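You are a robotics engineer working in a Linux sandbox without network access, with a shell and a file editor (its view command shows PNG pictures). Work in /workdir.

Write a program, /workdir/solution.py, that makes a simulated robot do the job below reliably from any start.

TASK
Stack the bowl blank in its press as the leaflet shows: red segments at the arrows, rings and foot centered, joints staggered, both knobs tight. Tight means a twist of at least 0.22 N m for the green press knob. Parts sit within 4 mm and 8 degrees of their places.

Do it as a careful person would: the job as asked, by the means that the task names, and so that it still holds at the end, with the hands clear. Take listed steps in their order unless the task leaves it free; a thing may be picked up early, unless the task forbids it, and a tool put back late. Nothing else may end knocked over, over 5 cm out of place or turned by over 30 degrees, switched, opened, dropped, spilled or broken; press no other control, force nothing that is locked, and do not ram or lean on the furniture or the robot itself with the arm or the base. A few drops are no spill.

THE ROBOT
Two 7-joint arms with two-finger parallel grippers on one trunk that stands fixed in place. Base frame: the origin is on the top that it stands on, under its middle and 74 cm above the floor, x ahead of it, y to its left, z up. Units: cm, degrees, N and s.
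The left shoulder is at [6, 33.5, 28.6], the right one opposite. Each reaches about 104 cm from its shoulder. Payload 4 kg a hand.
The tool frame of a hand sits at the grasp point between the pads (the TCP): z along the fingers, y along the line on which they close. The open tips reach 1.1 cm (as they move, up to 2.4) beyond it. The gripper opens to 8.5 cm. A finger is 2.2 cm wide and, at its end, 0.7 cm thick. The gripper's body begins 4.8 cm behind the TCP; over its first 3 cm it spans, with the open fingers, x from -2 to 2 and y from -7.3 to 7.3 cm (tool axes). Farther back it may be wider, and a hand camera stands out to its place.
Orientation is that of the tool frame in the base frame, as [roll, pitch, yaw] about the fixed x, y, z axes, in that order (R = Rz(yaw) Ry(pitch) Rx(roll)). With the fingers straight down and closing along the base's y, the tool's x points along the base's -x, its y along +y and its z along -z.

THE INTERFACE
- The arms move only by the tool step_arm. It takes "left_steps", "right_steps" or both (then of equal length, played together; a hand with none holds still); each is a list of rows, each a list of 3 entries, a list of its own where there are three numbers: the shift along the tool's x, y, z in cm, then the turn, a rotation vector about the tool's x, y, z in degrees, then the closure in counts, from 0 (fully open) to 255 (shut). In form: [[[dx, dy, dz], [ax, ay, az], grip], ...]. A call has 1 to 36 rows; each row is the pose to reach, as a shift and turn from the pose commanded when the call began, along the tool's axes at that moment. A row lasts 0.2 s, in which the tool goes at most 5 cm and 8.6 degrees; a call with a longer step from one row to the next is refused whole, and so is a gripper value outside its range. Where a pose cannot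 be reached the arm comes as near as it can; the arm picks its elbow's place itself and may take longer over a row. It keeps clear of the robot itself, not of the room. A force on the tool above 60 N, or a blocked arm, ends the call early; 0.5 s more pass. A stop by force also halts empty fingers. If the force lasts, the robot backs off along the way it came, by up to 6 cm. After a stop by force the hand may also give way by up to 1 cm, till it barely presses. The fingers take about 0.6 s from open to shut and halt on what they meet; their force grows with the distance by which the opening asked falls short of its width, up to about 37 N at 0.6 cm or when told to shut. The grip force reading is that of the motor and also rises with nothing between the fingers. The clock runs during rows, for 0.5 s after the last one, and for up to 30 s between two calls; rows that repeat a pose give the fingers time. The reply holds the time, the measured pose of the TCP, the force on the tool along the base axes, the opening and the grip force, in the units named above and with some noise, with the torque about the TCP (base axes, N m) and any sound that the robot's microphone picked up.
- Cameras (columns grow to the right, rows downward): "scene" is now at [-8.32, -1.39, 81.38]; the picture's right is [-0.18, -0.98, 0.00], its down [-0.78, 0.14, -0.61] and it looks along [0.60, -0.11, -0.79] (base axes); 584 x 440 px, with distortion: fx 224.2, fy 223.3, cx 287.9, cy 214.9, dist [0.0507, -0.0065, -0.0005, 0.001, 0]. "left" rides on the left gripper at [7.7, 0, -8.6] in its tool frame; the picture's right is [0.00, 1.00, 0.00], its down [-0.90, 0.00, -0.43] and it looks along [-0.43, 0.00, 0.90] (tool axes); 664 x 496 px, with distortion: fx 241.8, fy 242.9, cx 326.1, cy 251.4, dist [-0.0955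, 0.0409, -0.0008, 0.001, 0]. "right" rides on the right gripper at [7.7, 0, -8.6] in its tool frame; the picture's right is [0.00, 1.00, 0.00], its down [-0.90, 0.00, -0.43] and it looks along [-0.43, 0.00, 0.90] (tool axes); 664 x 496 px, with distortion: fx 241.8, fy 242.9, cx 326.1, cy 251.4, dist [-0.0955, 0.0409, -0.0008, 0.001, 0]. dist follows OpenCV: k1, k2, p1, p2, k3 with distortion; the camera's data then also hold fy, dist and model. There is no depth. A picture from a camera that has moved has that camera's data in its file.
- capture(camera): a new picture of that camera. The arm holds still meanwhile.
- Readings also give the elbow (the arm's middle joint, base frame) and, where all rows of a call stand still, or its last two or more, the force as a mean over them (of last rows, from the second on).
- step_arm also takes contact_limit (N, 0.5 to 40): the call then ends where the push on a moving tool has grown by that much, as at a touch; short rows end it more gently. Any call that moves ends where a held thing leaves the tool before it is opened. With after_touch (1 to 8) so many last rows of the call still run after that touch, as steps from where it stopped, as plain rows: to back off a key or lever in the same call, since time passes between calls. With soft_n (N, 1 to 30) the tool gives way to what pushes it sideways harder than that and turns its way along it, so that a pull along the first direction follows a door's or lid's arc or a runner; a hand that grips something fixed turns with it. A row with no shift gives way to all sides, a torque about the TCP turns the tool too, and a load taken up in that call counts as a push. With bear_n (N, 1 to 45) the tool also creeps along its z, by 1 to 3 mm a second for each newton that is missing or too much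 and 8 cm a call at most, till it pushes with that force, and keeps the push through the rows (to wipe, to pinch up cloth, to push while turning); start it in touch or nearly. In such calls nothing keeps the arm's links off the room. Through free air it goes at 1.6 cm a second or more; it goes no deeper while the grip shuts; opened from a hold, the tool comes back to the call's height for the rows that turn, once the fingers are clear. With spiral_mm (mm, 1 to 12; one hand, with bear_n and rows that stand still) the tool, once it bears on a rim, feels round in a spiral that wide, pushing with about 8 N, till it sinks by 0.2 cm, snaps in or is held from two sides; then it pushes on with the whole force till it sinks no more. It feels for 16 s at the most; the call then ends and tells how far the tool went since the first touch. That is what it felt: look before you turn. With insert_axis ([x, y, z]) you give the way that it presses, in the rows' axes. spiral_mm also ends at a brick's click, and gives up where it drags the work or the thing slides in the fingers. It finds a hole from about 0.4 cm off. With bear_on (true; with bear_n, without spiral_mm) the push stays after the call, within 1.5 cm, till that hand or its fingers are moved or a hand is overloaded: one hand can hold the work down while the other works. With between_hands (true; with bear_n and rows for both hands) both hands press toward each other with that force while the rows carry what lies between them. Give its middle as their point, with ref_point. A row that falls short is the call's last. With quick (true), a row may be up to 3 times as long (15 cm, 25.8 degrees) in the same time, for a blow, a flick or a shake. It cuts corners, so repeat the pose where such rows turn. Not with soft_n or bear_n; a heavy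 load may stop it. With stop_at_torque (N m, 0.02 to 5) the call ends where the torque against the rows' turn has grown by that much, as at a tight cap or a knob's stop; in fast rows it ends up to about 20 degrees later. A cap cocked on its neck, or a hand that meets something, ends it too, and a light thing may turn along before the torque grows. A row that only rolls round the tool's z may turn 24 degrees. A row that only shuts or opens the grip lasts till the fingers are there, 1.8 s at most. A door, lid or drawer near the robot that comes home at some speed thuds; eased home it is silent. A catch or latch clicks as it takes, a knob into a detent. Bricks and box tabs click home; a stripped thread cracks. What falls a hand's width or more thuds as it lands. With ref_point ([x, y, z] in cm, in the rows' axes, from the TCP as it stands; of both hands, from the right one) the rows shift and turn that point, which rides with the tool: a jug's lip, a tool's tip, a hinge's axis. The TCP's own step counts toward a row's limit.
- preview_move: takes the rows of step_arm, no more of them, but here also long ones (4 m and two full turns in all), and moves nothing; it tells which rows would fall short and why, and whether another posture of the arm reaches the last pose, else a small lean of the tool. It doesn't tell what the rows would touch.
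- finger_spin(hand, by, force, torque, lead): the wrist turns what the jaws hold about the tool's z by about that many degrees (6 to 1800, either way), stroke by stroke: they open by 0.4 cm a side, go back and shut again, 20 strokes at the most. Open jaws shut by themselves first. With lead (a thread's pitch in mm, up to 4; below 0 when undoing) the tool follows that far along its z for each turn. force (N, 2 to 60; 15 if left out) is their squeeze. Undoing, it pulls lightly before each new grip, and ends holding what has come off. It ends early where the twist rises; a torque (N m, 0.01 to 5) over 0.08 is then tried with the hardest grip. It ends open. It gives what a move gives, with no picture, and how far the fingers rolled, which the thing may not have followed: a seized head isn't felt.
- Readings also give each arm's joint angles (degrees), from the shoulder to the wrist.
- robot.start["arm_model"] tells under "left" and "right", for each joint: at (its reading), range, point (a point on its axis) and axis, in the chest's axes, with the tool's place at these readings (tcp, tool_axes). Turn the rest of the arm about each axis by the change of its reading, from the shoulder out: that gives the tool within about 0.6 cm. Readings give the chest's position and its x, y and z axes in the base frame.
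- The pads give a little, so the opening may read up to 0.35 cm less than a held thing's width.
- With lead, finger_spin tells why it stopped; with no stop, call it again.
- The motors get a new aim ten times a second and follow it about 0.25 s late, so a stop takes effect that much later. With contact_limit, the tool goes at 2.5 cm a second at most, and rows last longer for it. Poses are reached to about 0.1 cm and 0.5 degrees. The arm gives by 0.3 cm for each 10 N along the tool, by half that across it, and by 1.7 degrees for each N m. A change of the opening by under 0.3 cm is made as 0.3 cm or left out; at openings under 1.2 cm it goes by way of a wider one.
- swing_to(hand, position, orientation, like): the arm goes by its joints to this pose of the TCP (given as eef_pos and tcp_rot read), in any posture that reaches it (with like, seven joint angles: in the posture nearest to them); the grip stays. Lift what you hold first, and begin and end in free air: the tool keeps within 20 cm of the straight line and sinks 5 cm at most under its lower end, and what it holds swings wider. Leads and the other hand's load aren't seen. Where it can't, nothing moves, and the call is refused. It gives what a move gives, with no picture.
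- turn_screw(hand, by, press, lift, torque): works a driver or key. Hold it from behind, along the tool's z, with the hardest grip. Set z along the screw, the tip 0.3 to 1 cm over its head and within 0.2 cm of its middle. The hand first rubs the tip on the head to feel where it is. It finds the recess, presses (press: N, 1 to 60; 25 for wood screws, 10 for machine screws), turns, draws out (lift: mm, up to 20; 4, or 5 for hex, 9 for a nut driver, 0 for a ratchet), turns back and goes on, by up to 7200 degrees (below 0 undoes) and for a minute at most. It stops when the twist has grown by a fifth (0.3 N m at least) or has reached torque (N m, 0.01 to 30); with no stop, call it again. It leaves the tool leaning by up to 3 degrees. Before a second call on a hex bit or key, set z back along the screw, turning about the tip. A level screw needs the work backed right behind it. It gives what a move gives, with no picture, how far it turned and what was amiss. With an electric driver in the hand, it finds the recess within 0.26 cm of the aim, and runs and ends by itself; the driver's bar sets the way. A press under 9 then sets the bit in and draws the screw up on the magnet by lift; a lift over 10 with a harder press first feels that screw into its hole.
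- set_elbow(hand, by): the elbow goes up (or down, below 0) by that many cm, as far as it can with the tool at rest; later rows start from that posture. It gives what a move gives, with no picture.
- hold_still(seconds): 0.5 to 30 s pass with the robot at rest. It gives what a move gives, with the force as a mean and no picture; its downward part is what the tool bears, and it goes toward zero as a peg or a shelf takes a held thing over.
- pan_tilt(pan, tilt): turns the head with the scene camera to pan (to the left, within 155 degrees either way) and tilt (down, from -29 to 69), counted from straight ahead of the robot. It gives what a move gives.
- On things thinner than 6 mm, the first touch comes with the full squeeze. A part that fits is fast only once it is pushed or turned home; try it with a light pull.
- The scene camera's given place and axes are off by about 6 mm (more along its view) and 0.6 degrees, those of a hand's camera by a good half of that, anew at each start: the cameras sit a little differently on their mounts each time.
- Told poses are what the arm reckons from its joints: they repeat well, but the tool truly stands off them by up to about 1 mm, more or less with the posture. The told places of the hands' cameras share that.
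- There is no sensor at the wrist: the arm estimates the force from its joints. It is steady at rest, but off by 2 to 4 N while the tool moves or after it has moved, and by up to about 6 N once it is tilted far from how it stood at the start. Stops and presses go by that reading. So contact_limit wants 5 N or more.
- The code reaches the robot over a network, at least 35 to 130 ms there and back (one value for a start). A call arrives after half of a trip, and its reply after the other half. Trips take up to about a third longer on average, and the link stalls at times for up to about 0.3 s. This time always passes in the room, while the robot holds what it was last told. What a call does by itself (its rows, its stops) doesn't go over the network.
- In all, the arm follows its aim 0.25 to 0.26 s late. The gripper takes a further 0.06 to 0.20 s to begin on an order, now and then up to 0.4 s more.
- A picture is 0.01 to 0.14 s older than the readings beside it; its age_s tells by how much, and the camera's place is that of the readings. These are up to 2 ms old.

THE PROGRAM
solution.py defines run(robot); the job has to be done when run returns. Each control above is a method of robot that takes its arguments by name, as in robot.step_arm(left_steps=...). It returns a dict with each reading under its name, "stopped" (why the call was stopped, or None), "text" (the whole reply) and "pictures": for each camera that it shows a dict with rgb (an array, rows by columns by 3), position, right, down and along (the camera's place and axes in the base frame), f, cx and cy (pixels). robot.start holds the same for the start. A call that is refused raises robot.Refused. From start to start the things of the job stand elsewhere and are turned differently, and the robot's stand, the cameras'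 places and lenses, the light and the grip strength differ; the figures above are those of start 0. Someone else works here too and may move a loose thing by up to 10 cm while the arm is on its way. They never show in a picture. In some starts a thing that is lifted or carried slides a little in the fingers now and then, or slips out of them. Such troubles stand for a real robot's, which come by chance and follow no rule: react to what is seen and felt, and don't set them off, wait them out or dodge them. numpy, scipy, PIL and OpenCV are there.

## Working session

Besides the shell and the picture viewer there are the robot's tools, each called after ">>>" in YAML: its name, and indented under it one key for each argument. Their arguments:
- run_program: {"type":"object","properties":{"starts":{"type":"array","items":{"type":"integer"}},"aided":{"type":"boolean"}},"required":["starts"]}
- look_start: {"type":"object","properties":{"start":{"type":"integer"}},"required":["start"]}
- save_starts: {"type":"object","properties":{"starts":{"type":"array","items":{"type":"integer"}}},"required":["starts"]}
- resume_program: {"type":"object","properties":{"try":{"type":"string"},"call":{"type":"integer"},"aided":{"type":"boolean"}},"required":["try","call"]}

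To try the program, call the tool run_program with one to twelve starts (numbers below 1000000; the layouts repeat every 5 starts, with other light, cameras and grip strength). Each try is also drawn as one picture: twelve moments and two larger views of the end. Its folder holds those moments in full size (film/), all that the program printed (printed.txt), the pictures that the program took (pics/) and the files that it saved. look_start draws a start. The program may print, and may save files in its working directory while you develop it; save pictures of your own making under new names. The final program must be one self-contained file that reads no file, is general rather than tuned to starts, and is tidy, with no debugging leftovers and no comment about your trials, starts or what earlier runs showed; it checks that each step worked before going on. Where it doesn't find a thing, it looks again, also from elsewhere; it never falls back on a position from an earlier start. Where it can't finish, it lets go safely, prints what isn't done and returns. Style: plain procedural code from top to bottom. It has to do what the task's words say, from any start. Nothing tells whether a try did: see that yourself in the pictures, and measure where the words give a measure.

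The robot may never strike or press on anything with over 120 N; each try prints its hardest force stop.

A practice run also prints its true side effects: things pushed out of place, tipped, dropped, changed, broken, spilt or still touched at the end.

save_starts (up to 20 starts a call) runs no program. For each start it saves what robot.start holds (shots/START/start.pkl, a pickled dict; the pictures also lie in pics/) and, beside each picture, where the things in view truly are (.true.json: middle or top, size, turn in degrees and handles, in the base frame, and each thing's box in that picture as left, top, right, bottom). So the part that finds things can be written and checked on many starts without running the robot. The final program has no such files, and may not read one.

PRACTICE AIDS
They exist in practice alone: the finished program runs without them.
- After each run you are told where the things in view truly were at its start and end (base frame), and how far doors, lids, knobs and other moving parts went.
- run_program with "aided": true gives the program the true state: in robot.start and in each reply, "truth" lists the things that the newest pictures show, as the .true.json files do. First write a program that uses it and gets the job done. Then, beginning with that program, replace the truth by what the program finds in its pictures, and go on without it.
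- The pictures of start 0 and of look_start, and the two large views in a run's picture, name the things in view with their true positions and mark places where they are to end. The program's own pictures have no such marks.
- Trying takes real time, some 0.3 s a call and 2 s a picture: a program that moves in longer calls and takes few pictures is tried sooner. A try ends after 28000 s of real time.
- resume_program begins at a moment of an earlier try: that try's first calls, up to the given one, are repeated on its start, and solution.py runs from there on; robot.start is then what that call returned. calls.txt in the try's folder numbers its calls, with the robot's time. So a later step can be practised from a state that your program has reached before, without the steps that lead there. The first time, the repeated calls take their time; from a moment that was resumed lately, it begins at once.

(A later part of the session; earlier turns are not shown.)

```bash
cd /workdir; cat src/a_shapes.py; cat src/b_vision.py
```

```text
"""Stacks the segmented bowl blank in its press and clamps it.

Lengths are in cm and angles in degrees. A pose is a 4 x 4 matrix. Every thing is found by
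matching its edges in the pictures of the hand cameras.
"""
import functools
import itertools

import cv2
import numpy as np
from scipy.optimize import linear_sum_assignment
from scipy.spatial import ConvexHull
from scipy.spatial.transform import Rotation


# ---------------------------------------------------------------- geometry

def pose(position=(0, 0, 0), turn=(0, 0, 0)):
    matrix = np.eye(4)
    matrix[:3, :3] = cv2.Rodrigues(np.radians(np.asarray(turn, float)))[0]
    matrix[:3, 3] = position
    return matrix


def level(x, y, z, yaw=0.0):
    return pose((x, y, z), (0, 0, yaw))


def inverse(matrix):
    return np.linalg.inv(matrix)


def mapped(matrix, points):
    return np.asarray(points, float) @ matrix[:3, :3].T + matrix[:3, 3]


def shifted(matrix, by):
    return pose(by) @ matrix


def nudged(matrix, change):
    """The pose shifted by change[:3] and turned about its own origin by change[3:], in base axes."""
    result = pose(turn=change[3:]) @ matrix
    result[:3, 3] = matrix[:3, 3] + change[:3]
    return result


def raised(matrix, z):
    return shifted(matrix, (0, 0, z - matrix[2, 3]))


def turn_of(matrix):
    return Rotation.from_matrix(matrix[:3, :3]).as_rotvec(degrees=True)


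def yaw_of(matrix):
    return np.degrees(np.arctan2(matrix[1, 0], matrix[0, 0]))


def lean_of(matrix):
    return np.degrees(np.arccos(np.clip(matrix[2, 2], -1, 1)))


def wrapped(angle, period=360.0):
    return (angle + period / 2) % period - period / 2


def apart(first, second):
    return np.linalg.norm(first[:3, 3] - second[:3, 3])


# ---------------------------------------------------------------- the things

MAT_TOP, BOARD_TOP, FENCE_TOP, ROD_TOP = 0.9, 2.1, 2.7, 14.1
ROD_X, ROD_RADIUS, THREAD_MM = 11.5, 0.4, 1.25
GROOVE_RADIUS = 6.63
SEGMENTS = ("red segment", "dark segment", "pale segment")


def polygon(sides, apothem):
    angles = (np.arange(sides) + 0.5) * 2 * np.pi / sides
    return np.c_[np.cos(angles), np.sin(angles)] * apothem / np.cos(np.pi / sides)


def rectangle(half_x, half_y):
    return polygon(4, 1) * (half_x, half_y)


def at_height(outline, z):
    return np.c_[outline, np.full(len(outline), float(z))]


def solid(corners):
    """The planes of the convex body round the corners; inside, all of them read below zero."""
    return np.unique(ConvexHull(corners).equations.round(5), axis=0)


def prism(outline, low, high):
    return solid(np.vstack([at_height(outline, low), at_height(outline, high)]))


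def hoop(inner, outer, low, high):
    inside, outside = polygon(12, inner), polygon(12, outer)
    return [prism(np.array([inside[i - 1], inside[i], outside[i], outside[i - 1]]), low, high) for i in range(12)]


def rim(outline, z, step, facing=0, rise=0):
    """Samples of a level edge, as rows of: point, direction, its wall's normal, the rise to that wall's other edge."""
    rows = []
    for start, end in zip(outline, np.roll(outline, -1, 0)):
        length = np.linalg.norm(end - start)
        dx, dy = (end - start) / length
        count = max(1, round(length / step) - 1)
        for share in (np.arange(count) + 1) / (count + 1):
            rows.append([*(start + share * (end - start)), z, dx, dy, 0, facing * dy, -facing * dx, 0, rise])
    return np.array(rows)


def wall(outline, low, high, step, facing=1):
    return np.vstack([rim(outline, high, step, facing, low - high), rim(outline, low, step, facing, high - low)])


def segment_shape(colour):
    outline = np.array([[1.2, -2.05], [1.2, 2.05], [-1.2, 1.41], [-1.2, -1.41]])
    uprights = [[x, y, z, 0, 0, 1, 0, 0, 0, 0] for x, y in outline for z in (0.7, 1.1, 1.5)]
    return dict(edges=np.vstack([wall(outline, 0, 2.2, 0.24), uprights]), solids=[prism(outline, 0, 2.2)],
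                outline=rim(outline, 2.2, 0.5), face=at_height(np.vstack([0.3 * outline, 0.7 * outline]), 2.2),
                colour=colour, period=360, yaw_step=8, height=2.2)


def ring_shape(inner, outer, colour):
    inside, outside = polygon(12, inner), polygon(12, outer)
    return dict(edges=np.vstack([wall(outside, 0, 1.8, 0.6), wall(inside, 0, 1.8, 0.45, -1)]),
                solids=hoop(inner, outer, 0, 1.8), outline=np.vstack([rim(outside, 1.8, 1.2), rim(inside, 1.8, 0.8)]),
                face=at_height(polygon(12, (inner + outer) / 2), 1.8), colour=colour, period=30, yaw_step=5, height=1.8)


def foot_shape():
    disc, tenon = polygon(64, 4.4), polygon(40, 2.2)
    return dict(edges=np.vstack([wall(disc, 0, 1.2, 1), rim(tenon, 2.8, 1)]),
                solids=[prism(polygon(16, 4.3), 0, 1.2), prism(polygon(16, 2.15), 1.2, 2.8)],
                outline=rim(disc, 1.2, 1), face=at_height(np.vstack([polygon(8, 3.6), polygon(4, 1)]), 1.2),
                colour=(0.30, -0.20, 75), period=1, yaw_step=1, height=2.8)


def bar_shape():
    outline, hole = rectangle(13.3, 1.8), polygon(12, 0.48)
    holes = [rim(hole + (x, 0), 2.2, 1) for x in (-ROD_X, ROD_X)]
    ends = [row for row in wall(outline, 0, 2.2, 0.3) if abs(row[4]) > 0.5]
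    sides = [row for row in wall(outline, 0, 2.2, 0.8) if abs(row[4]) < 0.5]
    return dict(edges=np.vstack([ends, sides, *holes]), solids=[prism(outline, 0, 2.2)],
                outline=np.vstack([rim(outline, 2.2, 2), [row for row in ends if row[2] > 0]]),
                face=at_height(np.c_[np.linspace(-10, 10, 9), np.zeros(9)], 2.2),
                colour=(0.09, -0.15, 205), period=180, yaw_step=1.5, height=2.2)


def knob_shape():
    angles = np.arange(48) * np.pi / 24
    head = np.c_[np.cos(angles), np.sin(angles)] * (1.92 + 0.15 * np.cos(6 * angles))[:, None]
    cap, hub = rim(polygon(20, 0.84), 3.1, 1), rim(polygon(16, 0.8), 0, 1, 1, 1.9)
    return dict(edges=np.vstack([wall(head, 1.92, 3.0, 1), cap, hub]),
                solids=[prism(polygon(12, 1.75), 1.92, 3.0), prism(polygon(12, 0.77), 0, 1.92)],
                outline=rim(head, 3.0, 1), face=at_height(polygon(8, 1.3), 3.0),
                colour=(-0.60, -0.40, 135), period=60, yaw_step=10, height=3.0)


def press_shape():
    board, outer, inner, disc = rectangle(13.5, 10), polygon(12, 9.23), polygon(12, 7.9), polygon(12, 5.35)
    rods = [prism(polygon(8, ROD_RADIUS) + (x, 0), BOARD_TOP, ROD_TOP) for x in (-ROD_X, ROD_X)]
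    edges = [rim(board, BOARD_TOP, 1.2), wall(outer, BOARD_TOP, FENCE_TOP, 0.7),
             wall(inner, BOARD_TOP, FENCE_TOP, 0.7, -1), wall(disc, BOARD_TOP, FENCE_TOP, 0.6)]
    shafts = [(x, 0, z) for x in (-ROD_X, ROD_X) for z in np.arange(ROD_TOP, BOARD_TOP, -0.5)]
    return dict(edges=np.vstack(edges), spikes=np.vstack([at_height(polygon(4, 0.3), 0) + point for point in shafts]),
                solids=[prism(board, 0, BOARD_TOP), prism(disc, BOARD_TOP, FENCE_TOP), *rods,
                        *hoop(7.9, 9.23, BOARD_TOP, FENCE_TOP)],
                outline=np.vstack([rim(o, FENCE_TOP, 3) for o in (outer, inner, disc, board)]),
                face=at_height(np.vstack([polygon(12, 8.3), polygon(6, 1.5)]), FENCE_TOP),
                colour=(0.20, -0.35, 155), period=180, yaw_step=3, height=FENCE_TOP)


# Colours are log(red / green), log(blue / green) and the green value.
SHAPES = {
    "press": press_shape(),
    "red segment": segment_shape((0.61, -0.28, 105)),
    "dark segment": segment_shape((0.27, -0.20, 100)),
    "pale segment": segment_shape((0.04, -0.08, 220)),
    "large ring": ring_shape(4.6, 7.2, (0.26, -0.30, 165)),
    "small ring": ring_shape(3.0, 6.0, (0.09, -0.13, 210)),
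    "foot": foot_shape(),
    "bar": bar_shape(),
    "knob": knob_shape(),
}


def tip_length(width):
    """How far the finger tips reach beyond the grasp point at this opening."""
    return np.sqrt(5.75 ** 2 - (width / 2 - 0.565) ** 2) - 3.3


def hand_corners(width):
    """The hand as convex bodies in the tool frame, the two pads first."""
    half, tip = width / 2, tip_length(width)
    pad = [(half, tip), (half + 0.7, tip), (half + 0.9, tip - 3.75), (half, tip - 3.75)]
    finger = [(half, tip - 3.6), (half + 1.5, tip - 3.6), (half + 3.1, tip - 4.9), (half + 3.1, tip - 5.6), (half, tip - 5.6)]
    links = [(half, tip - 5.0), (half + 3.1, tip - 5.0), (6.4 + 0.15 * (width - 2.4), -6.9), (4.0, -10), (0.5, -10), (0.5, -8)]
    bodies = [[(x, side * y, z) for x in (-depth, depth) for y, z in outline]
              for outline, depth in ((pad, 1.1), (finger, 1.4), (links, 1.95)) for side in (-1, 1)]
    bodies.append([(x, y, z) for x, y in rectangle(2, 4) for z in (-5.6, -10)])
    bodies.append([(x, y, z) for x, y in polygon(12, 4.2) for z in (-8.5, -31)])
    bodies.append([(x, y, z) for x in (3, 10) for y in (-2.3, 2.3) for z in (-8.5, -14)])
    return [np.array(body, float) for body in bodies]


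@functools.lru_cache(maxsize=None)
def hand_solids(width):
    return [solid(corners) for corners in hand_corners(width)]


# ---------------------------------------------------------------- seeing

# What the program knows as it goes; run() fills it.
state = {}


def make_view(hand, picture, width):
    told = pose(picture["position"])
    told[:3, :3] = Rotation.from_matrix(np.array([picture[axis] for axis in ("right", "down", "along")]).T).as_matrix()
    return dict(hand=hand, told=told, image=np.asarray(picture["rgb"], np.float32), width=round(width, 1),
                lens=(picture["f"], picture.get("fy", picture["f"]), picture["cx"], picture["cy"]),
                dist=picture.get("dist", np.zeros(5)), tool=told @ inverse(state["camera on tool"].get(hand, np.eye(4))))


def camera_of(view):
    return view["told"] @ state["mount"][view["hand"]]


def project(view, points, camera=None):
    """Pixels of points in the base frame; points outside the field of view land far off the picture."""
    camera = camera_of(view) if camera is None else camera
    local = (points - camera[:3, 3]) @ camera[:3, :3]
    depth = np.maximum(local[..., 2], 1e-3)
    x, y = np.clip(local[..., 0] / depth, -3, 3), np.clip(local[..., 1] / depth, -3, 3)
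    k1, k2, p1, p2, k3 = view["dist"]
    r2 = x * x + y * y
    radial = 1 + np.minimum(r2, 4) * (k1 + np.minimum(r2, 4) * (k2 + np.minimum(r2, 4) * k3))
    fx, fy, cx, cy = view["lens"]
    return np.stack([fx * (x * radial + 2 * p1 * x * y + p2 * (r2 + 2 * x * x)) + cx,
                     fy * (y * radial + 2 * p2 * x * y + p1 * (r2 + 2 * y * y)) + cy], -1)


def sample(image, pixels):
    pixels = np.asarray(pixels, np.float32)
    return cv2.remap(image, pixels[..., 0], pixels[..., 1], cv2.INTER_CUBIC, borderMode=cv2.BORDER_REPLICATE)


def shadowed(points, eye, place, solids, grow):
    """Which points the solids at this place hide from the eye."""
    to_local = inverse(place)
    points, eye = mapped(to_local, points), mapped(to_local, eye)
    result = np.zeros(len(points), bool)
    for planes in solids:
        start = points @ planes[:, :3].T + planes[:, 3] - grow
        rate = eye @ planes[:, :3].T + planes[:, 3] - grow - start
        cross = -start / np.where(np.abs(rate) < 1e-9, 1e-9, rate)
        result |= np.where(rate < 0, cross, 0).max(1).clip(0) < np.where(rate >= 0, cross, 1).min(1).clip(None, 1)
    return result


def in_sight(view, points, others=()):
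    """Which points are in the picture and hidden neither by the hand nor by the other things."""
    pixels = project(view, points)
    height, width = view["image"].shape[:2]
    seen = (pixels > 5).all(1) & (pixels < (width - 6, height - 6)).all(1)
    eye = camera_of(view)[:3, 3]
    blockers = [(view["tool"], hand_solids(view["width"])[:-1], 0.15)]
    blockers += [(place, SHAPES[kind]["solids"], 0.08) for kind, place in others]
    for place, solids, grow in blockers:
        seen[seen] = ~shadowed(points[seen], eye, place, solids, grow)
    return seen


def visible_edges(view, kind, place, others=()):
    """The edge samples of a thing that the view should show. A wall seen very flat shows only its far edge."""
    edges, eye = SHAPES[kind]["edges"], camera_of(view)[:3, 3]
    sight = mapped(inverse(place), eye) - edges[:, :3]
    distance = np.linalg.norm(sight, axis=1)
    facing = (sight * edges[:, 6:9]).sum(1) / distance
    wall_pixels = facing * np.abs(edges[:, 9] * sight[:, 2]) / distance ** 2 * view["lens"][0]
    shown = np.where(edges[:, 9] * sight[:, 2] > 0, facing > 0, (wall_pixels <= 0) | (wall_pixels > 2))
    edges = edges[shown & (np.abs((sight * edges[:, 3:6]).sum(1)) < 0.93 * distance)]
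    points = mapped(place, edges[:, :3])
    return edges[in_sight(view, points, others) & ~shadowed(points, eye, place, SHAPES[kind]["solids"], -0.02)]


def match_edges(view, place, edges, reach):
    """For edge samples: the model point, the nearby edge pixel across it, and the edge's normal."""
    if not len(edges):
        return np.zeros((0, 3)), np.zeros((0, 2)), np.zeros((0, 2))
    pixels = project(view, mapped(place, edges[:, :3]))
    along = project(view, mapped(place, edges[:, :3] + 0.01 * edges[:, 3:6])) - pixels
    along /= np.linalg.norm(along, axis=1)[:, None] + 1e-12
    across = along[:, ::-1] * (1, -1)
    steps = np.arange(-reach - 1, reach + 1.01, 0.25)
    profile = sum(sample(view["image"], (pixels + side * along)[:, None] + steps[:, None] * across[:, None])
                  for side in (-1, 0, 1)) / 3
    slope, steps = np.linalg.norm(profile[:, 4:] - profile[:, :-4], axis=2), steps[3:-3]
    before, here, after = slope[:, :-2], slope[:, 1:-1], slope[:, 2:]
    worth = np.where((here >= before) & (here > after), np.sqrt(here) * np.exp(-1.4 * (steps / reach) ** 2), 0)
    rows, best = np.arange(len(edges)), worth.argmax(1)
    before, here, after = before[rows, best], here[rows, best], after[rows, best]
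    offset = steps[best] + 0.125 * (before - after) / np.minimum(before - 2 * here + after, -1e-6)
    found = (worth.max(1) > 0) & (here > 5)
    return edges[found, :3], (pixels + offset[:, None] * across)[found], across[found]


def edge_errors(view, place, matches, camera=None):
    points, pixels, across = matches
    return ((project(view, mapped(place, points), camera) - pixels) * across).sum(1)


def improved(errors, values, slack, reach):
    """A few robust Gauss-Newton steps; the values are drawn toward zero as their slack tells."""
    for _ in range(3):
        now = errors(values)
        slopes = np.array([errors(values + 1e-3 * step) - now for step in np.eye(len(values))]).T / 1e-3
        weighted = slopes.T / (1 + (now / max(0.3, reach / 4)) ** 2)
        values = values - np.linalg.solve(weighted @ slopes + np.diag(slack ** -2.0), weighted @ now + values / slack ** 2)
    return values


RESTING = np.array([2, 2, 0.1, 0.3, 0.3, 20])
NEAR, FAR = (3, 2, 1.5), (6, 4, 3, 2, 1.5)


def fit(kind, place, views, slack=RESTING, others=(), reaches=FAR):
    """Fits a thing's edges to the views. Gives its pose and the share of its edges that were found.

    The slack tells how far it may shift along and turn about its own axes.
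    """
    def moved(change):
        return place @ pose(change[:3], change[3:])

    values = np.zeros(6)
    for reach in reaches:
        edges = [visible_edges(view, kind, moved(values), others) for view in views]
        matches = [match_edges(view, moved(values), rows, reach) for view, rows in zip(views, edges)]

        def errors(trial):
            return np.concatenate([edge_errors(view, moved(trial), m) for view, m in zip(views, matches)])

        values = improved(errors, values, slack, reach)
    expected = max(sum(len(rows) for rows in edges), 0.2 * len(SHAPES[kind]["edges"]))
    return moved(values), (np.abs(errors(values)) < 0.7).sum() / expected


def support(kind, place, views, others=(), reach=3):
    """A quick score of a pose: how near the edges in the views lie to those of the thing."""
    total, count = 0, 0
    for view in views:
        edges = visible_edges(view, kind, place, others)
        errors = edge_errors(view, place, match_edges(view, place, edges, reach))
        total, count = total + np.exp(-(errors / (0.6 * reach)) ** 2).sum(), count + len(edges)
    return total / max(count, 0.2 * len(SHAPES[kind]["edges"]))


def best_fit(kind, guesses, views, slack, others=(), count=6):
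    """Fits the most promising of many guesses and gives the best."""
    ranked = sorted(guesses, key=lambda guess: -support(kind, guess, views, others))
    return max((fit(kind, guess, views, slack, others, (4,) + NEAR) for guess in ranked[:count]), key=lambda f: f[1])


def calibrate(views, press):
    """Finds how the camera of these views sits on its mount, together with the pose of the press."""
    hand = views[0]["hand"]
    slack = np.array([0.5] * 6 + [2, 2, 0.03, 0.03, 0.03, 5] + [0.03] * 6 * len(views))
    values = np.zeros(len(slack))
    for reach in (10, 8, 6, 5, 4, 3, 2, 1.5, 1.5):
        now = nudged(press, values[6:12])
        matches = [match_edges(view, now, visible_edges(view, "press", now), reach) for view in views]

        def errors(trial):
            mount, place = pose(trial[:3], trial[3:6]), nudged(press, trial[6:12])
            return np.concatenate([edge_errors(view, place, m, nudged(view["told"] @ mount, wobble))
                                   for view, m, wobble in zip(views, matches, trial[12:].reshape(-1, 6))])

        values = improved(errors, values, slack, reach)
        state["mount"][hand] = pose(values[:3], values[3:6])
    return nudged(press, values[6:12]), (np.abs(errors(values)) < 0.7).mean()


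def shade(rgb):
    logs = np.log(np.maximum(rgb, 0) + 4)
    return np.stack([logs[..., 0] - logs[..., 1], logs[..., 2] - logs[..., 1], logs[..., 1]], -1)


def colour_at(view, points, others=()):
    points = points[in_sight(view, points, others)]
    if not len(points):
        return np.full(3, np.nan)
    return np.median(shade(sample(cv2.blur(view["image"], (3, 3)), project(view, points)[None])[0]), 0) - state["tint"][view["hand"]]


def colour_miss(kind, colour):
    """How far a colour is from that of the kind, in steps of its usual spread. Glare bleaches it."""
    red, blue, green = SHAPES[kind]["colour"]
    brighter = colour[..., 2] - np.log(green + 4)
    fade, vivid = np.exp(-0.85 * np.maximum(brighter, 0)), np.hypot(red, blue)
    return np.sqrt(((colour[..., 0] - red * fade) / (0.035 + 0.09 * vivid)) ** 2
                   + ((colour[..., 1] - blue * fade) / (0.05 + 0.1 * vivid)) ** 2 + (brighter / 0.3) ** 2)


def candidates(view, kind, floor, centre, radius, count):
    """Level poses of a kind on this floor whose outline and colour match the view best."""
    shape, cell = SHAPES[kind], 0.15
    outline, face = shape["outline"], shape["face"]
    border = int(np.linalg.norm(outline[:, :2], axis=1).max() / cell) + 2
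    size = 2 * int(radius / cell) + 1
    line = (np.arange(size + 2 * border) - border - size // 2) * cell
    xs, ys = np.meshgrid(centre[0] + line, centre[1] + line, indexing="ij")
    ground = np.stack([xs, ys, np.full(xs.shape, floor + outline[0, 2])], -1)
    plan = cv2.GaussianBlur(sample(view["image"], project(view, ground)), (0, 0), 0.8)
    coarse = ground[::4, ::4]
    seen = in_sight(view, coarse.reshape(-1, 3)).reshape(coarse.shape[:2])
    seen = cv2.erode(seen.repeat(4, 0).repeat(4, 1).astype(np.uint8), np.ones((7, 7)))[:len(xs), :len(xs)] > 0
    d_x, d_y = np.gradient(plan, axis=(0, 1))
    edge_maps = []
    for angle in np.arange(12) * np.pi / 12:
        across = np.linalg.norm(np.sin(angle) * d_x - np.cos(angle) * d_y, axis=2)
        along = np.linalg.norm(np.cos(angle) * d_x + np.sin(angle) * d_y, axis=2)
        strength = np.maximum(across - along, 0)
        edge_maps.append(np.where(seen, strength / (strength + 6), 0.25).astype(np.float32))
    miss = colour_miss(kind, shade(plan) - state["tint"][view["hand"]])
    colour_map = np.where(seen, 1 / (1 + (miss / 3.5) ** 4), 0.3).astype(np.float32)

    def window(image, point):
        i, j = np.round(point[:2] / cell).astype(int) + border
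        return image[i:i + size, j:j + size]

    best, best_yaw = np.zeros((size, size), np.float32), np.zeros((size, size))
    for yaw in np.arange(0, shape["period"], shape["yaw_step"]):
        turn = level(0, 0, 0, yaw)
        bins = np.round((np.degrees(np.arctan2(outline[:, 4], outline[:, 3])) + yaw) / 15).astype(int) % 12
        score = sum(window(edge_maps[b], point) for b, point in zip(bins, mapped(turn, outline[:, :3]))) / len(outline)
        score *= sum(window(colour_map, point) for point in mapped(turn, face)) / len(face)
        best_yaw[score > best] = yaw
        best = np.maximum(best, score)
    found = []
    while len(found) < count and best.max() > 0.2:
        i, j = np.unravel_index(best.argmax(), best.shape)
        found.append(level(xs[i + border, j + border], ys[i + border, j + border], floor, best_yaw[i, j]))
        cv2.circle(best, (int(j), int(i)), int(1.5 / cell), 0, -1)
    return found
```

```bash
cd /workdir; cat src/d_find.py; tail -60 runs/016_start1/log.txt | cut -c1-330
```

```text
# ---------------------------------------------------------------- finding the things

GOOD_FIT = 0.78


def stacked():
    return [(kind, state["press"] @ place) for kind, place in state["stack"]]


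def surroundings(without=None):
    loose = [(part["kind"], part["pose"]) for part in state["loose"] if part is not without]
    return [("press", state["press"])] + stacked() + loose


def overlapping(kind, place, other_kind, other_place):
    for (a, at), (b, bt) in (((kind, place), (other_kind, other_place)), ((other_kind, other_place), (kind, place))):
        core = np.vstack([SHAPES[a]["face"] * (1, 1, share) for share in (0.3, 0.6, 0.9)])
        points = mapped(inverse(bt) @ at, core)
        if any(((points @ planes[:, :3].T + planes[:, 3]).max(1) < 0).any() for planes in SHAPES[b]["solids"]):
            return True
    return False


def views_round(centre, spread):
    """New views, two from each place: over a spot first, then over the ground round it."""
    for offset in [(0, 0), *polygon(6, spread)]:
        spot, options = centre[:2] + offset, []
        for hand in HANDS:
            outward = spot - state["shoulder"][hand][:2]
            yaw = np.degrees(np.arctan2(outward[1], outward[0]))
            for turn, tilt in ((0, 20), (70, 20), (-70, 20), (140, 20), (-140, 20), (0, 40)):
                tool = pointing((*spot, TRAVEL_Z + 2), yaw + turn, tilt)
                options.append((strain(hand, tool) + 3 * (hand in state["parked"]) + 0.002 * abs(turn) + 0.02 * tilt, hand, tool))
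        for cost, hand, tool in sorted(options, key=lambda option: option[0])[:3]:
            if cost < 8:
                make_room(hand)
                if in_reach(hand, [tool]) and travel(hand, tool):
                    look(hand)
                    move(hand, tool @ pose((0, 6, 0)))
                    look(hand)
                    yield state["views"][-2:]
                    break


def spot_in(view):
    """Where the view's middle meets the bench."""
    camera = camera_of(view)
    return camera[:3, 3] + camera[:3, 2] * camera[2, 3] / max(-camera[2, 2], 0.5)


def find_press(views):
    slack = np.array([2, 2, 1, 1, 1, 20])
    for view in views:
        fits = [fit("press", guess, [view], slack) for guess in candidates(view, "press", 0, spot_in(view), 40, 4)]
        if fits and max(share for _, share in fits) > 0.8:
            found = max(fits, key=lambda f: f[1])[0]
            return level(*found[:2, 3], 0, yaw_of(found))
    return None


def calibrate_hand(hand):
    """Views the empty press from several sides to learn the camera's mount and its colour cast."""
    make_room(hand)
    centre, views = state["press"][:3, 3], []
    offset = centre - state["shoulder"][hand]
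    bearing = np.degrees(np.arctan2(offset[1], offset[0]))
    order = np.sign(wrapped(heading(state["aim"][hand]) - bearing))
    for turn, tilt in ((110, 0), (40, 30), (-40, 0), (-110, 30)):
        if travel(hand, pointing((*centre[:2], TRAVEL_Z - 2), bearing + order * turn, tilt), TRAVEL_Z - 2):
            views.append(look(hand))
    for _ in range(2):
        press, share = calibrate(views, state["press"]) if len(views) > 2 else (None, 0)
        log("calibrated", hand, show(press), share, state["mount"][hand][:3, 3], turn_of(state["mount"][hand]))  #D
        if share > 0.85:
            break
        state["mount"][hand] = np.eye(4)
        return False
    state["press"] = press
    red, blue, green = SHAPES["press"]["colour"]
    colours = [colour_at(view, mapped(press, SHAPES["press"]["face"])) for view in views]
    state["tint"][hand] = state["tint"][hand] + np.nanmedian(colours, 0) - (red, blue, np.log(green + 4))
    log("tint", state["tint"][hand])  #D
    return True


def arrow_angles(views):
    """The directions of the three arrows, in the frame of the press."""
    def redness(angle):
        points = mapped(state["press"] @ level(0, 0, FENCE_TOP, angle), [(3.1, 0.3, 0), (3.1, -0.3, 0), (3.8, 0, 0)])
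        colours = np.array([colour_at(view, points) for view in views])
        return np.nanmean(colours[:, 0] + 0.5 * colours[:, 1])

    scores = np.array([redness(angle) for angle in range(0, 360, 30)])
    first = int(np.argmax(scores.reshape(3, 4).min(0)))
    log("arrows", scores, first * 30)  #D
    if scores[first::4].min() < np.median(scores) + 0.1:
        raise RuntimeError("the arrows of the press were not seen")
    return [30 * first + 120 * k for k in range(3)]


def note_colour(part, view):
    """Adds the view's evidence on which wood a segment is. Tells whether the colour suits the part."""
    colour = colour_at(view, mapped(part["pose"], SHAPES[part["kind"]]["face"]), surroundings(part))
    if np.isnan(colour).any():
        return False
    if part["kind"] in SEGMENTS:
        part["misses"] = part.get("misses", 0) + np.array([colour_miss(kind, colour) for kind in SEGMENTS]) ** 2
        part["kind"] = SEGMENTS[int(np.argmin(part["misses"]))]
    return colour_miss(part["kind"], colour) < 4.5


def family(kind):
    return SEGMENTS if kind in SEGMENTS else (kind,)


def discover(view, kind, floors=(MAT_TOP,)):
    """Adds the parts of a kind that the view shows, and another view bears out, to the loose ones."""
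    fixed = [("press", state["press"])] + stacked()
    guesses = [guess for floor in floors
               for guess in candidates(view, kind, floor, spot_in(view), 40, 14 if kind in SEGMENTS else 4)]
    fits = [fit(kind, guess, [view], others=fixed, reaches=NEAR) for guess in guesses
            if not any(overlapping(kind, guess, *thing) for thing in surroundings())]
    for place, share in sorted(fits, key=lambda f: -f[1]):
        if share < GOOD_FIT or any(overlapping(kind, place, *thing) for thing in surroundings()):
            continue
        witnesses = [other for other in state["views"] if well_seen(other, kind, place, fixed)]
        checks = [fit(kind, place, [other], np.array([0.2, 0.2, 0.1, 0.3, 0.3, 2]), fixed, NEAR) for other in witnesses]
        agreeing = [(other, at) for other, (at, share) in zip(witnesses, checks) if share > GOOD_FIT]
        eyes = np.array([camera_of(other)[:3, 3] for other, _ in agreeing])
        if len(agreeing) >= max(2, 0.5 * len(witnesses)) and np.linalg.norm(np.ptp(eyes, axis=0)) > 4:
            _, place = min(agreeing, key=lambda pair: apart(camera_of(pair[0]), place))
            part = dict(kind=kind, pose=settled(place))
            if np.mean([note_colour(part, other) for other, _ in agreeing]) >= 0.5:
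                state["loose"].append(part)
                log("found", part["kind"], show(place), np.array([c[1] for c in checks]))  #D


def settled(place):
    """A fitted pose set level and onto the nearest floor."""
    floor = min((0, MAT_TOP, BOARD_TOP, FENCE_TOP), key=lambda z: abs(z - place[2, 3]))
    return level(*place[:2, 3], floor if abs(floor - place[2, 3]) < 0.3 else place[2, 3], yaw_of(place))


def well_seen(view, kind, place, others):
    return in_sight(view, mapped(place, SHAPES[kind]["outline"][:, :3]), others).mean() > 0.6


def loose(kind):
    return [part for part in state["loose"] if part["kind"] == kind]


def survey(kind, wanted):
    """Looks for parts of a kind until enough are known: in the latest views, then from other places."""
    for view in state["views"][::-1]:
        if len(loose(kind)) < wanted:
            discover(view, kind)
    known = [part["pose"][:3, 3] for part in state["loose"] if part["kind"] in family(kind)]
    likely = [state["last seen"][kind]] if kind in state["last seen"] else [np.mean(known, 0)] if known else []
    for centre, spread in [(spot, 14) for spot in likely] + [(state["press"][:3, 3], 24)]:
        tour = views_round(centre, spread)
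        while len(loose(kind)) < wanted and (views := next(tour, None)):
            discover(views[0], kind, (MAT_TOP, 0, BOARD_TOP, FENCE_TOP))


def refit_press(view, held=()):
    """Updates the pose of the press from the view. Gives the pose as this very view has it, or None."""
    def fitted(guess):
        others = [(kind, guess @ place) for kind, place in state["stack"]] + list(held)
        return fit("press", guess, [view], np.array([1, 1, 0.1, 0.3, 0.3, 5]), others)

    press, share = fitted(state["press"])
    log("press", show(press), "%.2f" % share)  #D
    if share < 0.6:
        guesses = candidates(view, "press", 0, state["press"][:3, 3], 14, 6)
        turns = [wrapped(yaw_of(guess) - yaw_of(state["press"]), 180) for guess in guesses]
        fits = [fitted(level(*guess[:3, 3], yaw_of(state["press"]) + turn)) for guess, turn in zip(guesses, turns)]
        press, share = max(fits + [(press, share)], key=lambda f: f[1])
        log("NOTE press again", show(press), "%.2f" % share)  #D
        if share < 0.6:
            return None
    state["press"] = level(*press[:2, 3], 0, yaw_of(press))
    return press
[478 801s]   move l [49.4  11.04 15.96] h61 err [-0.04  0.01 -0.02 -0.08  0.24  0.05] F [-0.6  0.2  0.1] w 3.81 j [ 56.  39.  49.  92. -32.  64. -60.] el 61.09   
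[479 804s]   move l [49.4  11.04 15.9 ] h-99 err [ 0.    0.11 -0.02  0.07 -0.24  0.05] F [ 0.7  1.9 -0.3] w 3.81 j [31. 32.  7. 92. -4. 56. 76.] el 64.2 {'stop_at_torque': 0.45}  
[480 805s]   move l [49.4  11.04 15.9 ] h-99 err [ 0.    0.02 -0.    0.07 -0.24  0.05] F [ 0.2 -0.1 -0.3] w 5.17 j [31. 32.  7. 92. -4. 56. 76.] el 64.2   
[481 809s]   move l [49.4  11.04 15.9 ] h81 err [ 0.01  0.   -0.02  0.01  0.07  0.15] F [-0.8 -0.6  0.5] w 5.17 j [ 60.  42.  56.  93. -37.  66. -76.] el 59.7   
[482 809s]   move l [49.4  11.04 15.9 ] h81 err [ 0.03  0.01 -0.01  0.03  0.2  -0.05] F [-0.3 -0.2  0.1] w 5.17 j [ 60.  42.  56.  92. -37.  67. -76.] el 59.7 {'contact_limit': 12}  
[483 810s]   move l [49.4  11.04 15.9 ] h81 err [ 0.02  0.01  0.    0.03  0.17 -0.05] F [-0.2 -0.5  0.5] w 3.76 j [ 60.  42.  56.  92. -37.  67. -76.] el 59.7   
[484 814s]   move l [49.4  11.04 15.84] h-79 err [-0.02  0.12 -0.    0.11 -0.1  -0.35] F [0.2 2.5 0.1] w 3.76 j [36. 32. 15. 92. -9. 57. 60.] el 64.0 {'stop_at_torque': 0.45}  
[485 815s]   move l [49.4  11.04 15.84] h-79 err [-0.06  0.   -0.02  0.11 -0.1   0.15] F [ 1.1  0.1 -1. ] w 5.17 j [36. 32. 15. 92. -9. 57. 60.] el 63.99   
[486 815s] offset [ 0.02 -0.1   0.  ]
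[486 815s] look left 486 5.2
[486 815s] press (40.69 3.48 -0.01 | yaw 41.4 lean 0.1) 0.65
[486 815s] knob seen (11.51 -0.01 13.25 | yaw 119.3 lean 0.6) 0.88
[487 817s]   move l [49.4  11.04 15.84] h41 err [-0.05  0.03 -0.03 -0.23 -0.22  0.27] F [ 1.3  0.4 -1.4] w 5.17 j [ 55.  38.  47.  93. -30.  62. -41.] el 61.49   
[488 818s]   move l [49.33 11.09 16.05] h41 err [ 0.03 -0.02  0.03 -0.23 -0.2  -0.03] F [ 0.7 -0.7 -0.9] w 5.17 j [ 55.  38.  47.  93. -30.  63. -41.] el 61.69 {'contact_limit': 12}  
[489 819s]   move l [49.33 11.08 16.05] h41 err [ 0.01 -0.01 -0.06 -0.2  -0.17 -0.02] F [-0.2 -0.6 -0.7] w 3.76 j [ 55.  38.  47.  93. -30.  63. -41.] el 61.59   
[490 822s]   move l [49.33 11.08 16.  ] h-119 err [ 0.1   0.08 -0.07  0.26  0.24 -0.22] F [3.6 2.  0.6] w 3.76 j [29. 32.  4. 91. -3. 57. 95.] el 64.09 {'stop_at_torque': 0.45}  
[491 823s]   move l [49.33 11.08 16.  ] h-119 err [-0.02  0.07 -0.05  0.16  0.06 -0.12] F [0.4 0.1 0.3] w 5.17 j [30. 32.  4. 92. -3. 57. 95.] el 64.2   
[492 826s]   move l [49.33 11.08 16.  ] h61 err [ 0.03  0.02 -0.01 -0.1   0.21  0.28] F [0.  0.9 1. ] w 5.17 j [ 59.  40.  54.  92. -35.  66. -57.] el 60.39   
[493 827s]   move l [49.33 11.08 16.  ] h61 err [-0.03  0.08 -0.07 -0.04  0.14 -0.02] F [ 1.1  0.5 -0.7] w 5.17 j [ 59.  40.  54.  93. -35.  65. -57.] el 60.39 {'contact_limit': 12}  
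[494 828s]   move l [49.33 11.09 15.99] h61 err [ 0.05  0.01 -0.04 -0.08  0.03 -0.02] F [ 4.2  0.2 -0.6] w 3.76 j [ 59.  40.  54.  93. -35.  65. -57.] el 60.39   
[495 831s]   move l [49.33 11.09 15.93] h-99 err [ 0.06  0.05 -0.03  0.12  0.07 -0.32] F [2.8 2.8 0.2] w 3.76 j [34. 32. 11. 92. -7. 57. 79.] el 64.1 {'stop_at_torque': 0.45}  
[496 832s]   move l [49.33 11.09 15.93] h-99 err [ 0.04 -0.   -0.05  0.12  0.07 -0.02] F [-0.7 -0.3  0. ] w 5.17 j [34. 32. 11. 92. -7. 57. 79.] el 64.11   
[497 835s]   move l [49.33 11.09 15.93] h81 err [-0.04 -0.01 -0.02 -0.11 -0.1  -0.02] F [0.3 0.9 0. ] w 5.17 j [ 62.  43.  60.  93. -39.  68. -73.] el 59.11   
[498 837s]   elbow left 5.003264905343613 [22.4 14.5 62.7] [ 0.01  0.04 -0.04] 
[499 838s]   move l [49.33 11.09 15.93] h81 err [-0.01  0.04 -0.07 -0.1   0.02 -0.32] F [ 1.9  0.6 -0.6] w 5.17 j [ 50.  35.  37.  93. -24.  60. -86.] el 62.7 {'contact_limit': 12}  
[500 839s]   move l [49.32 11.11 15.9 ] h81 err [ 0.09  0.02 -0.02 -0.07 -0.09  0.04] F [ 4.5 -0.5 -0.6] w 3.81 j [ 50.  35.  37.  92. -24.  60. -86.] el 62.7   
[501 842s]   move l [49.32 11.11 15.84] h-79 err [ 0.09  0.01 -0.01  0.17 -0.09  0.74] F [ 3.8 -0.3  1.1] w 3.81 j [23. 32. -6. 91.  4. 56. 49.] el 64.11 {'stop_at_torque': 0.45}  
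[502 843s]   move l [49.32 11.11 15.84] h-79 err [-0.03 -0.02  0.01  0.15  0.01  0.24] F [ 1.2 -0.2  0.1] w 5.17 j [23. 32. -6. 91.  4. 56. 49.] el 64.11   
[503 845s]   move l [49.32 11.11 15.84] h41 err [ 0.07  0.07  0.02  0.11 -0.08  0.44] F [ 0.6 -0.1  0.8] w 5.17 j [ 43.  33.  25.  92. -16.  58. -54.] el 63.6   
[504 846s]   move l [49.32 11.11 15.84] h41 err [ 0.03 -0.04  0.01  0.27 -0.16  0.14] F [ 0.3 -0.2  0.5] w 5.17 j [ 43.  33.  25.  92. -16.  58. -54.] el 63.61 {'contact_limit': 12}  
[505 847s]   move l [49.33 11.1  15.84] h41 err [ 0.04 -0.03  0.03  0.18 -0.11  0.09] F [ 0.1 -0.3  0.6] w 3.76 j [ 43.  33.  25.  92. -16.  58. -54.] el 63.61   
[506 849s]   move l [49.33 11.1  15.79] h-119 err [ 0.02  0.02  0.06 -0.15 -0.29 96.49] F [0.1 2.3 1.7] w 3.76 j [33. 32.  9. 92. -6. 56.  1.] el 64.19 {'stop_at_torque': 0.45} stopped in row 6 (left hand): the torque grew by the amount asked; the commanded pose is now the measured one stopped in row 6 (left hand): the torque gr
[507 850s]   move l [49.35 11.12 15.85] h-23 err [ 0.    0.   -0.01  0.   -0.    0.5 ] F [0.9 1.6 0.3] w 5.17 j [33. 32.  9. 92. -6. 56.  1.] el 64.19   
[508 850s] offset [ 0.08 -0.09  0.03]
[508 850s] look left 508 5.2
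[508 850s] press (40.76 3.51 0.04 | yaw 41.4 lean 0.2) 1.00
[508 850s] knob seen (11.50 -0.08 13.10 | yaw 56.2 lean 0.5) 0.85
[509 852s]   move l [49.35 11.12 15.85] h38 err [-0.04  0.03 -0.03 -0.02  0.01  0.51] F [ 0.4 -0.3  0.7] w 5.17 j [ 42.  33.  24.  92. -15.  58. -52.] el 63.7   
[510 853s]   move l [49.45 11.05 15.89] h38 err [ 0.    0.07  0.01  0.04 -0.22  0.51] F [0.4 0.4 0.4] w 5.17 j [ 42.  33.  24.  92. -15.  58. -52.] el 63.69 {'contact_limit': 12}  
[511 854s]   move l [49.45 11.09 15.9 ] h38 err [-0.01  0.05  0.    0.1  -0.05  0.35] F [0.6 2.  0.2] w 3.81 j [ 42.  33.  24.  92. -15.  58. -52.] el 63.69   
[512 855s]   move l [49.45 11.09 15.84] h-122 err [ -0.03   0.05   0.06  -0.35  -0.19 153.85] F [1.5 3.7 0.3] w 3.81 j [ 41.  33.  22.  92. -14.  58. -46.] el 63.82 {'stop_at_torque': 0.45} stopped in row 2 (left hand): the torque grew by the amount asked; the commanded pose is now the measured one stopped in row 2 (left hand): 
[513 856s]   move l [49.42 11.14 15.9 ] h32 err [ 0.    0.   -0.01  0.08  0.05  0.6 ] F [ 1.7  0.8 -0.7] w 5.17 j [ 41.  33.  22.  92. -14.  58. -47.] el 63.7   
[514 856s] offset [ 0.09 -0.02  0.04]
[514 856s] look left 514 5.2
[514 856s] press (40.77 3.56 -0.01 | yaw 41.5 lean 0.1) 0.82
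[514 856s] knob seen (11.53 -0.07 13.07 | yaw 50.1 lean 0.8) 0.84
[515 857s]   move l [49.42 11.14 15.9 ] h32 err [-0.   -0.   -0.01  0.08  0.05  0.71] F [ 1.8  0.8 -0.6] w 5.17 j [ 41.  33.  22.  92. -14.  58. -47.] el 63.7   
[516 857s]   move l [49.46 11.14 15.87] h32 err [-0.03 -0.    0.02  0.19 -0.12  0.71] F [ 1.7  0.8 -0.7] w 5.17 j [ 41.  33.  22.  92. -14.  58. -47.] el 63.7 {'contact_limit': 12}  
[517 858s]   move l [49.45 11.14 15.88] h32 err [0.01 0.03 0.06 0.13 0.08 0.35] F [0.  1.3 3. ] w 3.81 j [ 41.  33.  22.  92. -14.  58. -47.] el 63.7   
[518 860s]   move l [49.45 11.14 15.82] h-128 err [  0.03  -0.01   0.1   -0.13  -0.34 122.45] F [1.7 0.4 0.7] w 3.76 j [ 34.  32.  12.  92.  -7.  57. -15.] el 64.1 {'stop_at_torque': 0.45} stopped in row 4 (left hand): the torque grew by the amount asked; the commanded pose is now the measured one stopped in row 4 (left hand): t
[519 861s]   move l [49.48 11.13 15.92] h-6 err [ 0.    0.   -0.01 -0.1   0.01  0.6 ] F [ 0.9 -1.2 -0.8] w 5.17 j [ 34.  32.  12.  92.  -7.  57. -15.] el 64.1   
[520 861s] offset [ 0.07 -0.05  0.01]
[520 861s] look left 520 5.2
[520 861s] press (40.77 3.55 0.03 | yaw 41.4 lean 0.1) 0.90
[520 861s] knob seen (11.50 -0.03 13.05 | yaw 72.4 lean 0.4) 0.88
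[521 863s]   move l [49.48 11.13 15.92] h54 err [ 0.02  0.01 -0.01 -0.23 -0.1   0.98] F [-0.9 -0.8 -0.3] w 5.17 j [ 44.  34.  27.  92. -17.  58. -67.] el 63.51   
[522 864s]   move l [49.41 11.13 15.85] h54 err [-0.    0.03  0.04 -0.04 -0.22  0.78] F [-0.1 -0.5  0.1] w 5.17 j [ 44.  33.  27.  92. -17.  58. -66.] el 63.5 {'contact_limit': 12}  
[523 865s]   move l [49.41 11.14 15.87] h54 err [ 0.02  0.01  0.04 -0.02 -0.11  0.39] F [-1.  -0.5  2.3] w 3.76 j [ 44.  33.  27.  92. -17.  58. -66.] el 63.5   
[524 866s]   move l [49.41 11.14 15.82] h-106 err [  0.02   0.01   0.09  -0.46   0.06 156.69] F [ 1.6 -0.3 -0.6] w 3.76 j [ 43.  33.  25.  92. -16.  58. -63.] el 63.6 {'stop_at_torque': 0.45} stopped in row 2 (left hand): the torque grew by the amount asked; the commanded pose is now the measured one stopped in row 2 (left hand)
[525 870s]   move l [51.2 45.5 32. ] h15 err [-0.26  0.05 -0.04  0.53  0.35  0.4 ] F [  1.1   0.5 -14. ] w 3.81 j [ 2. 23. 26. 78. -9. 82.  9.] el 67.3   
```

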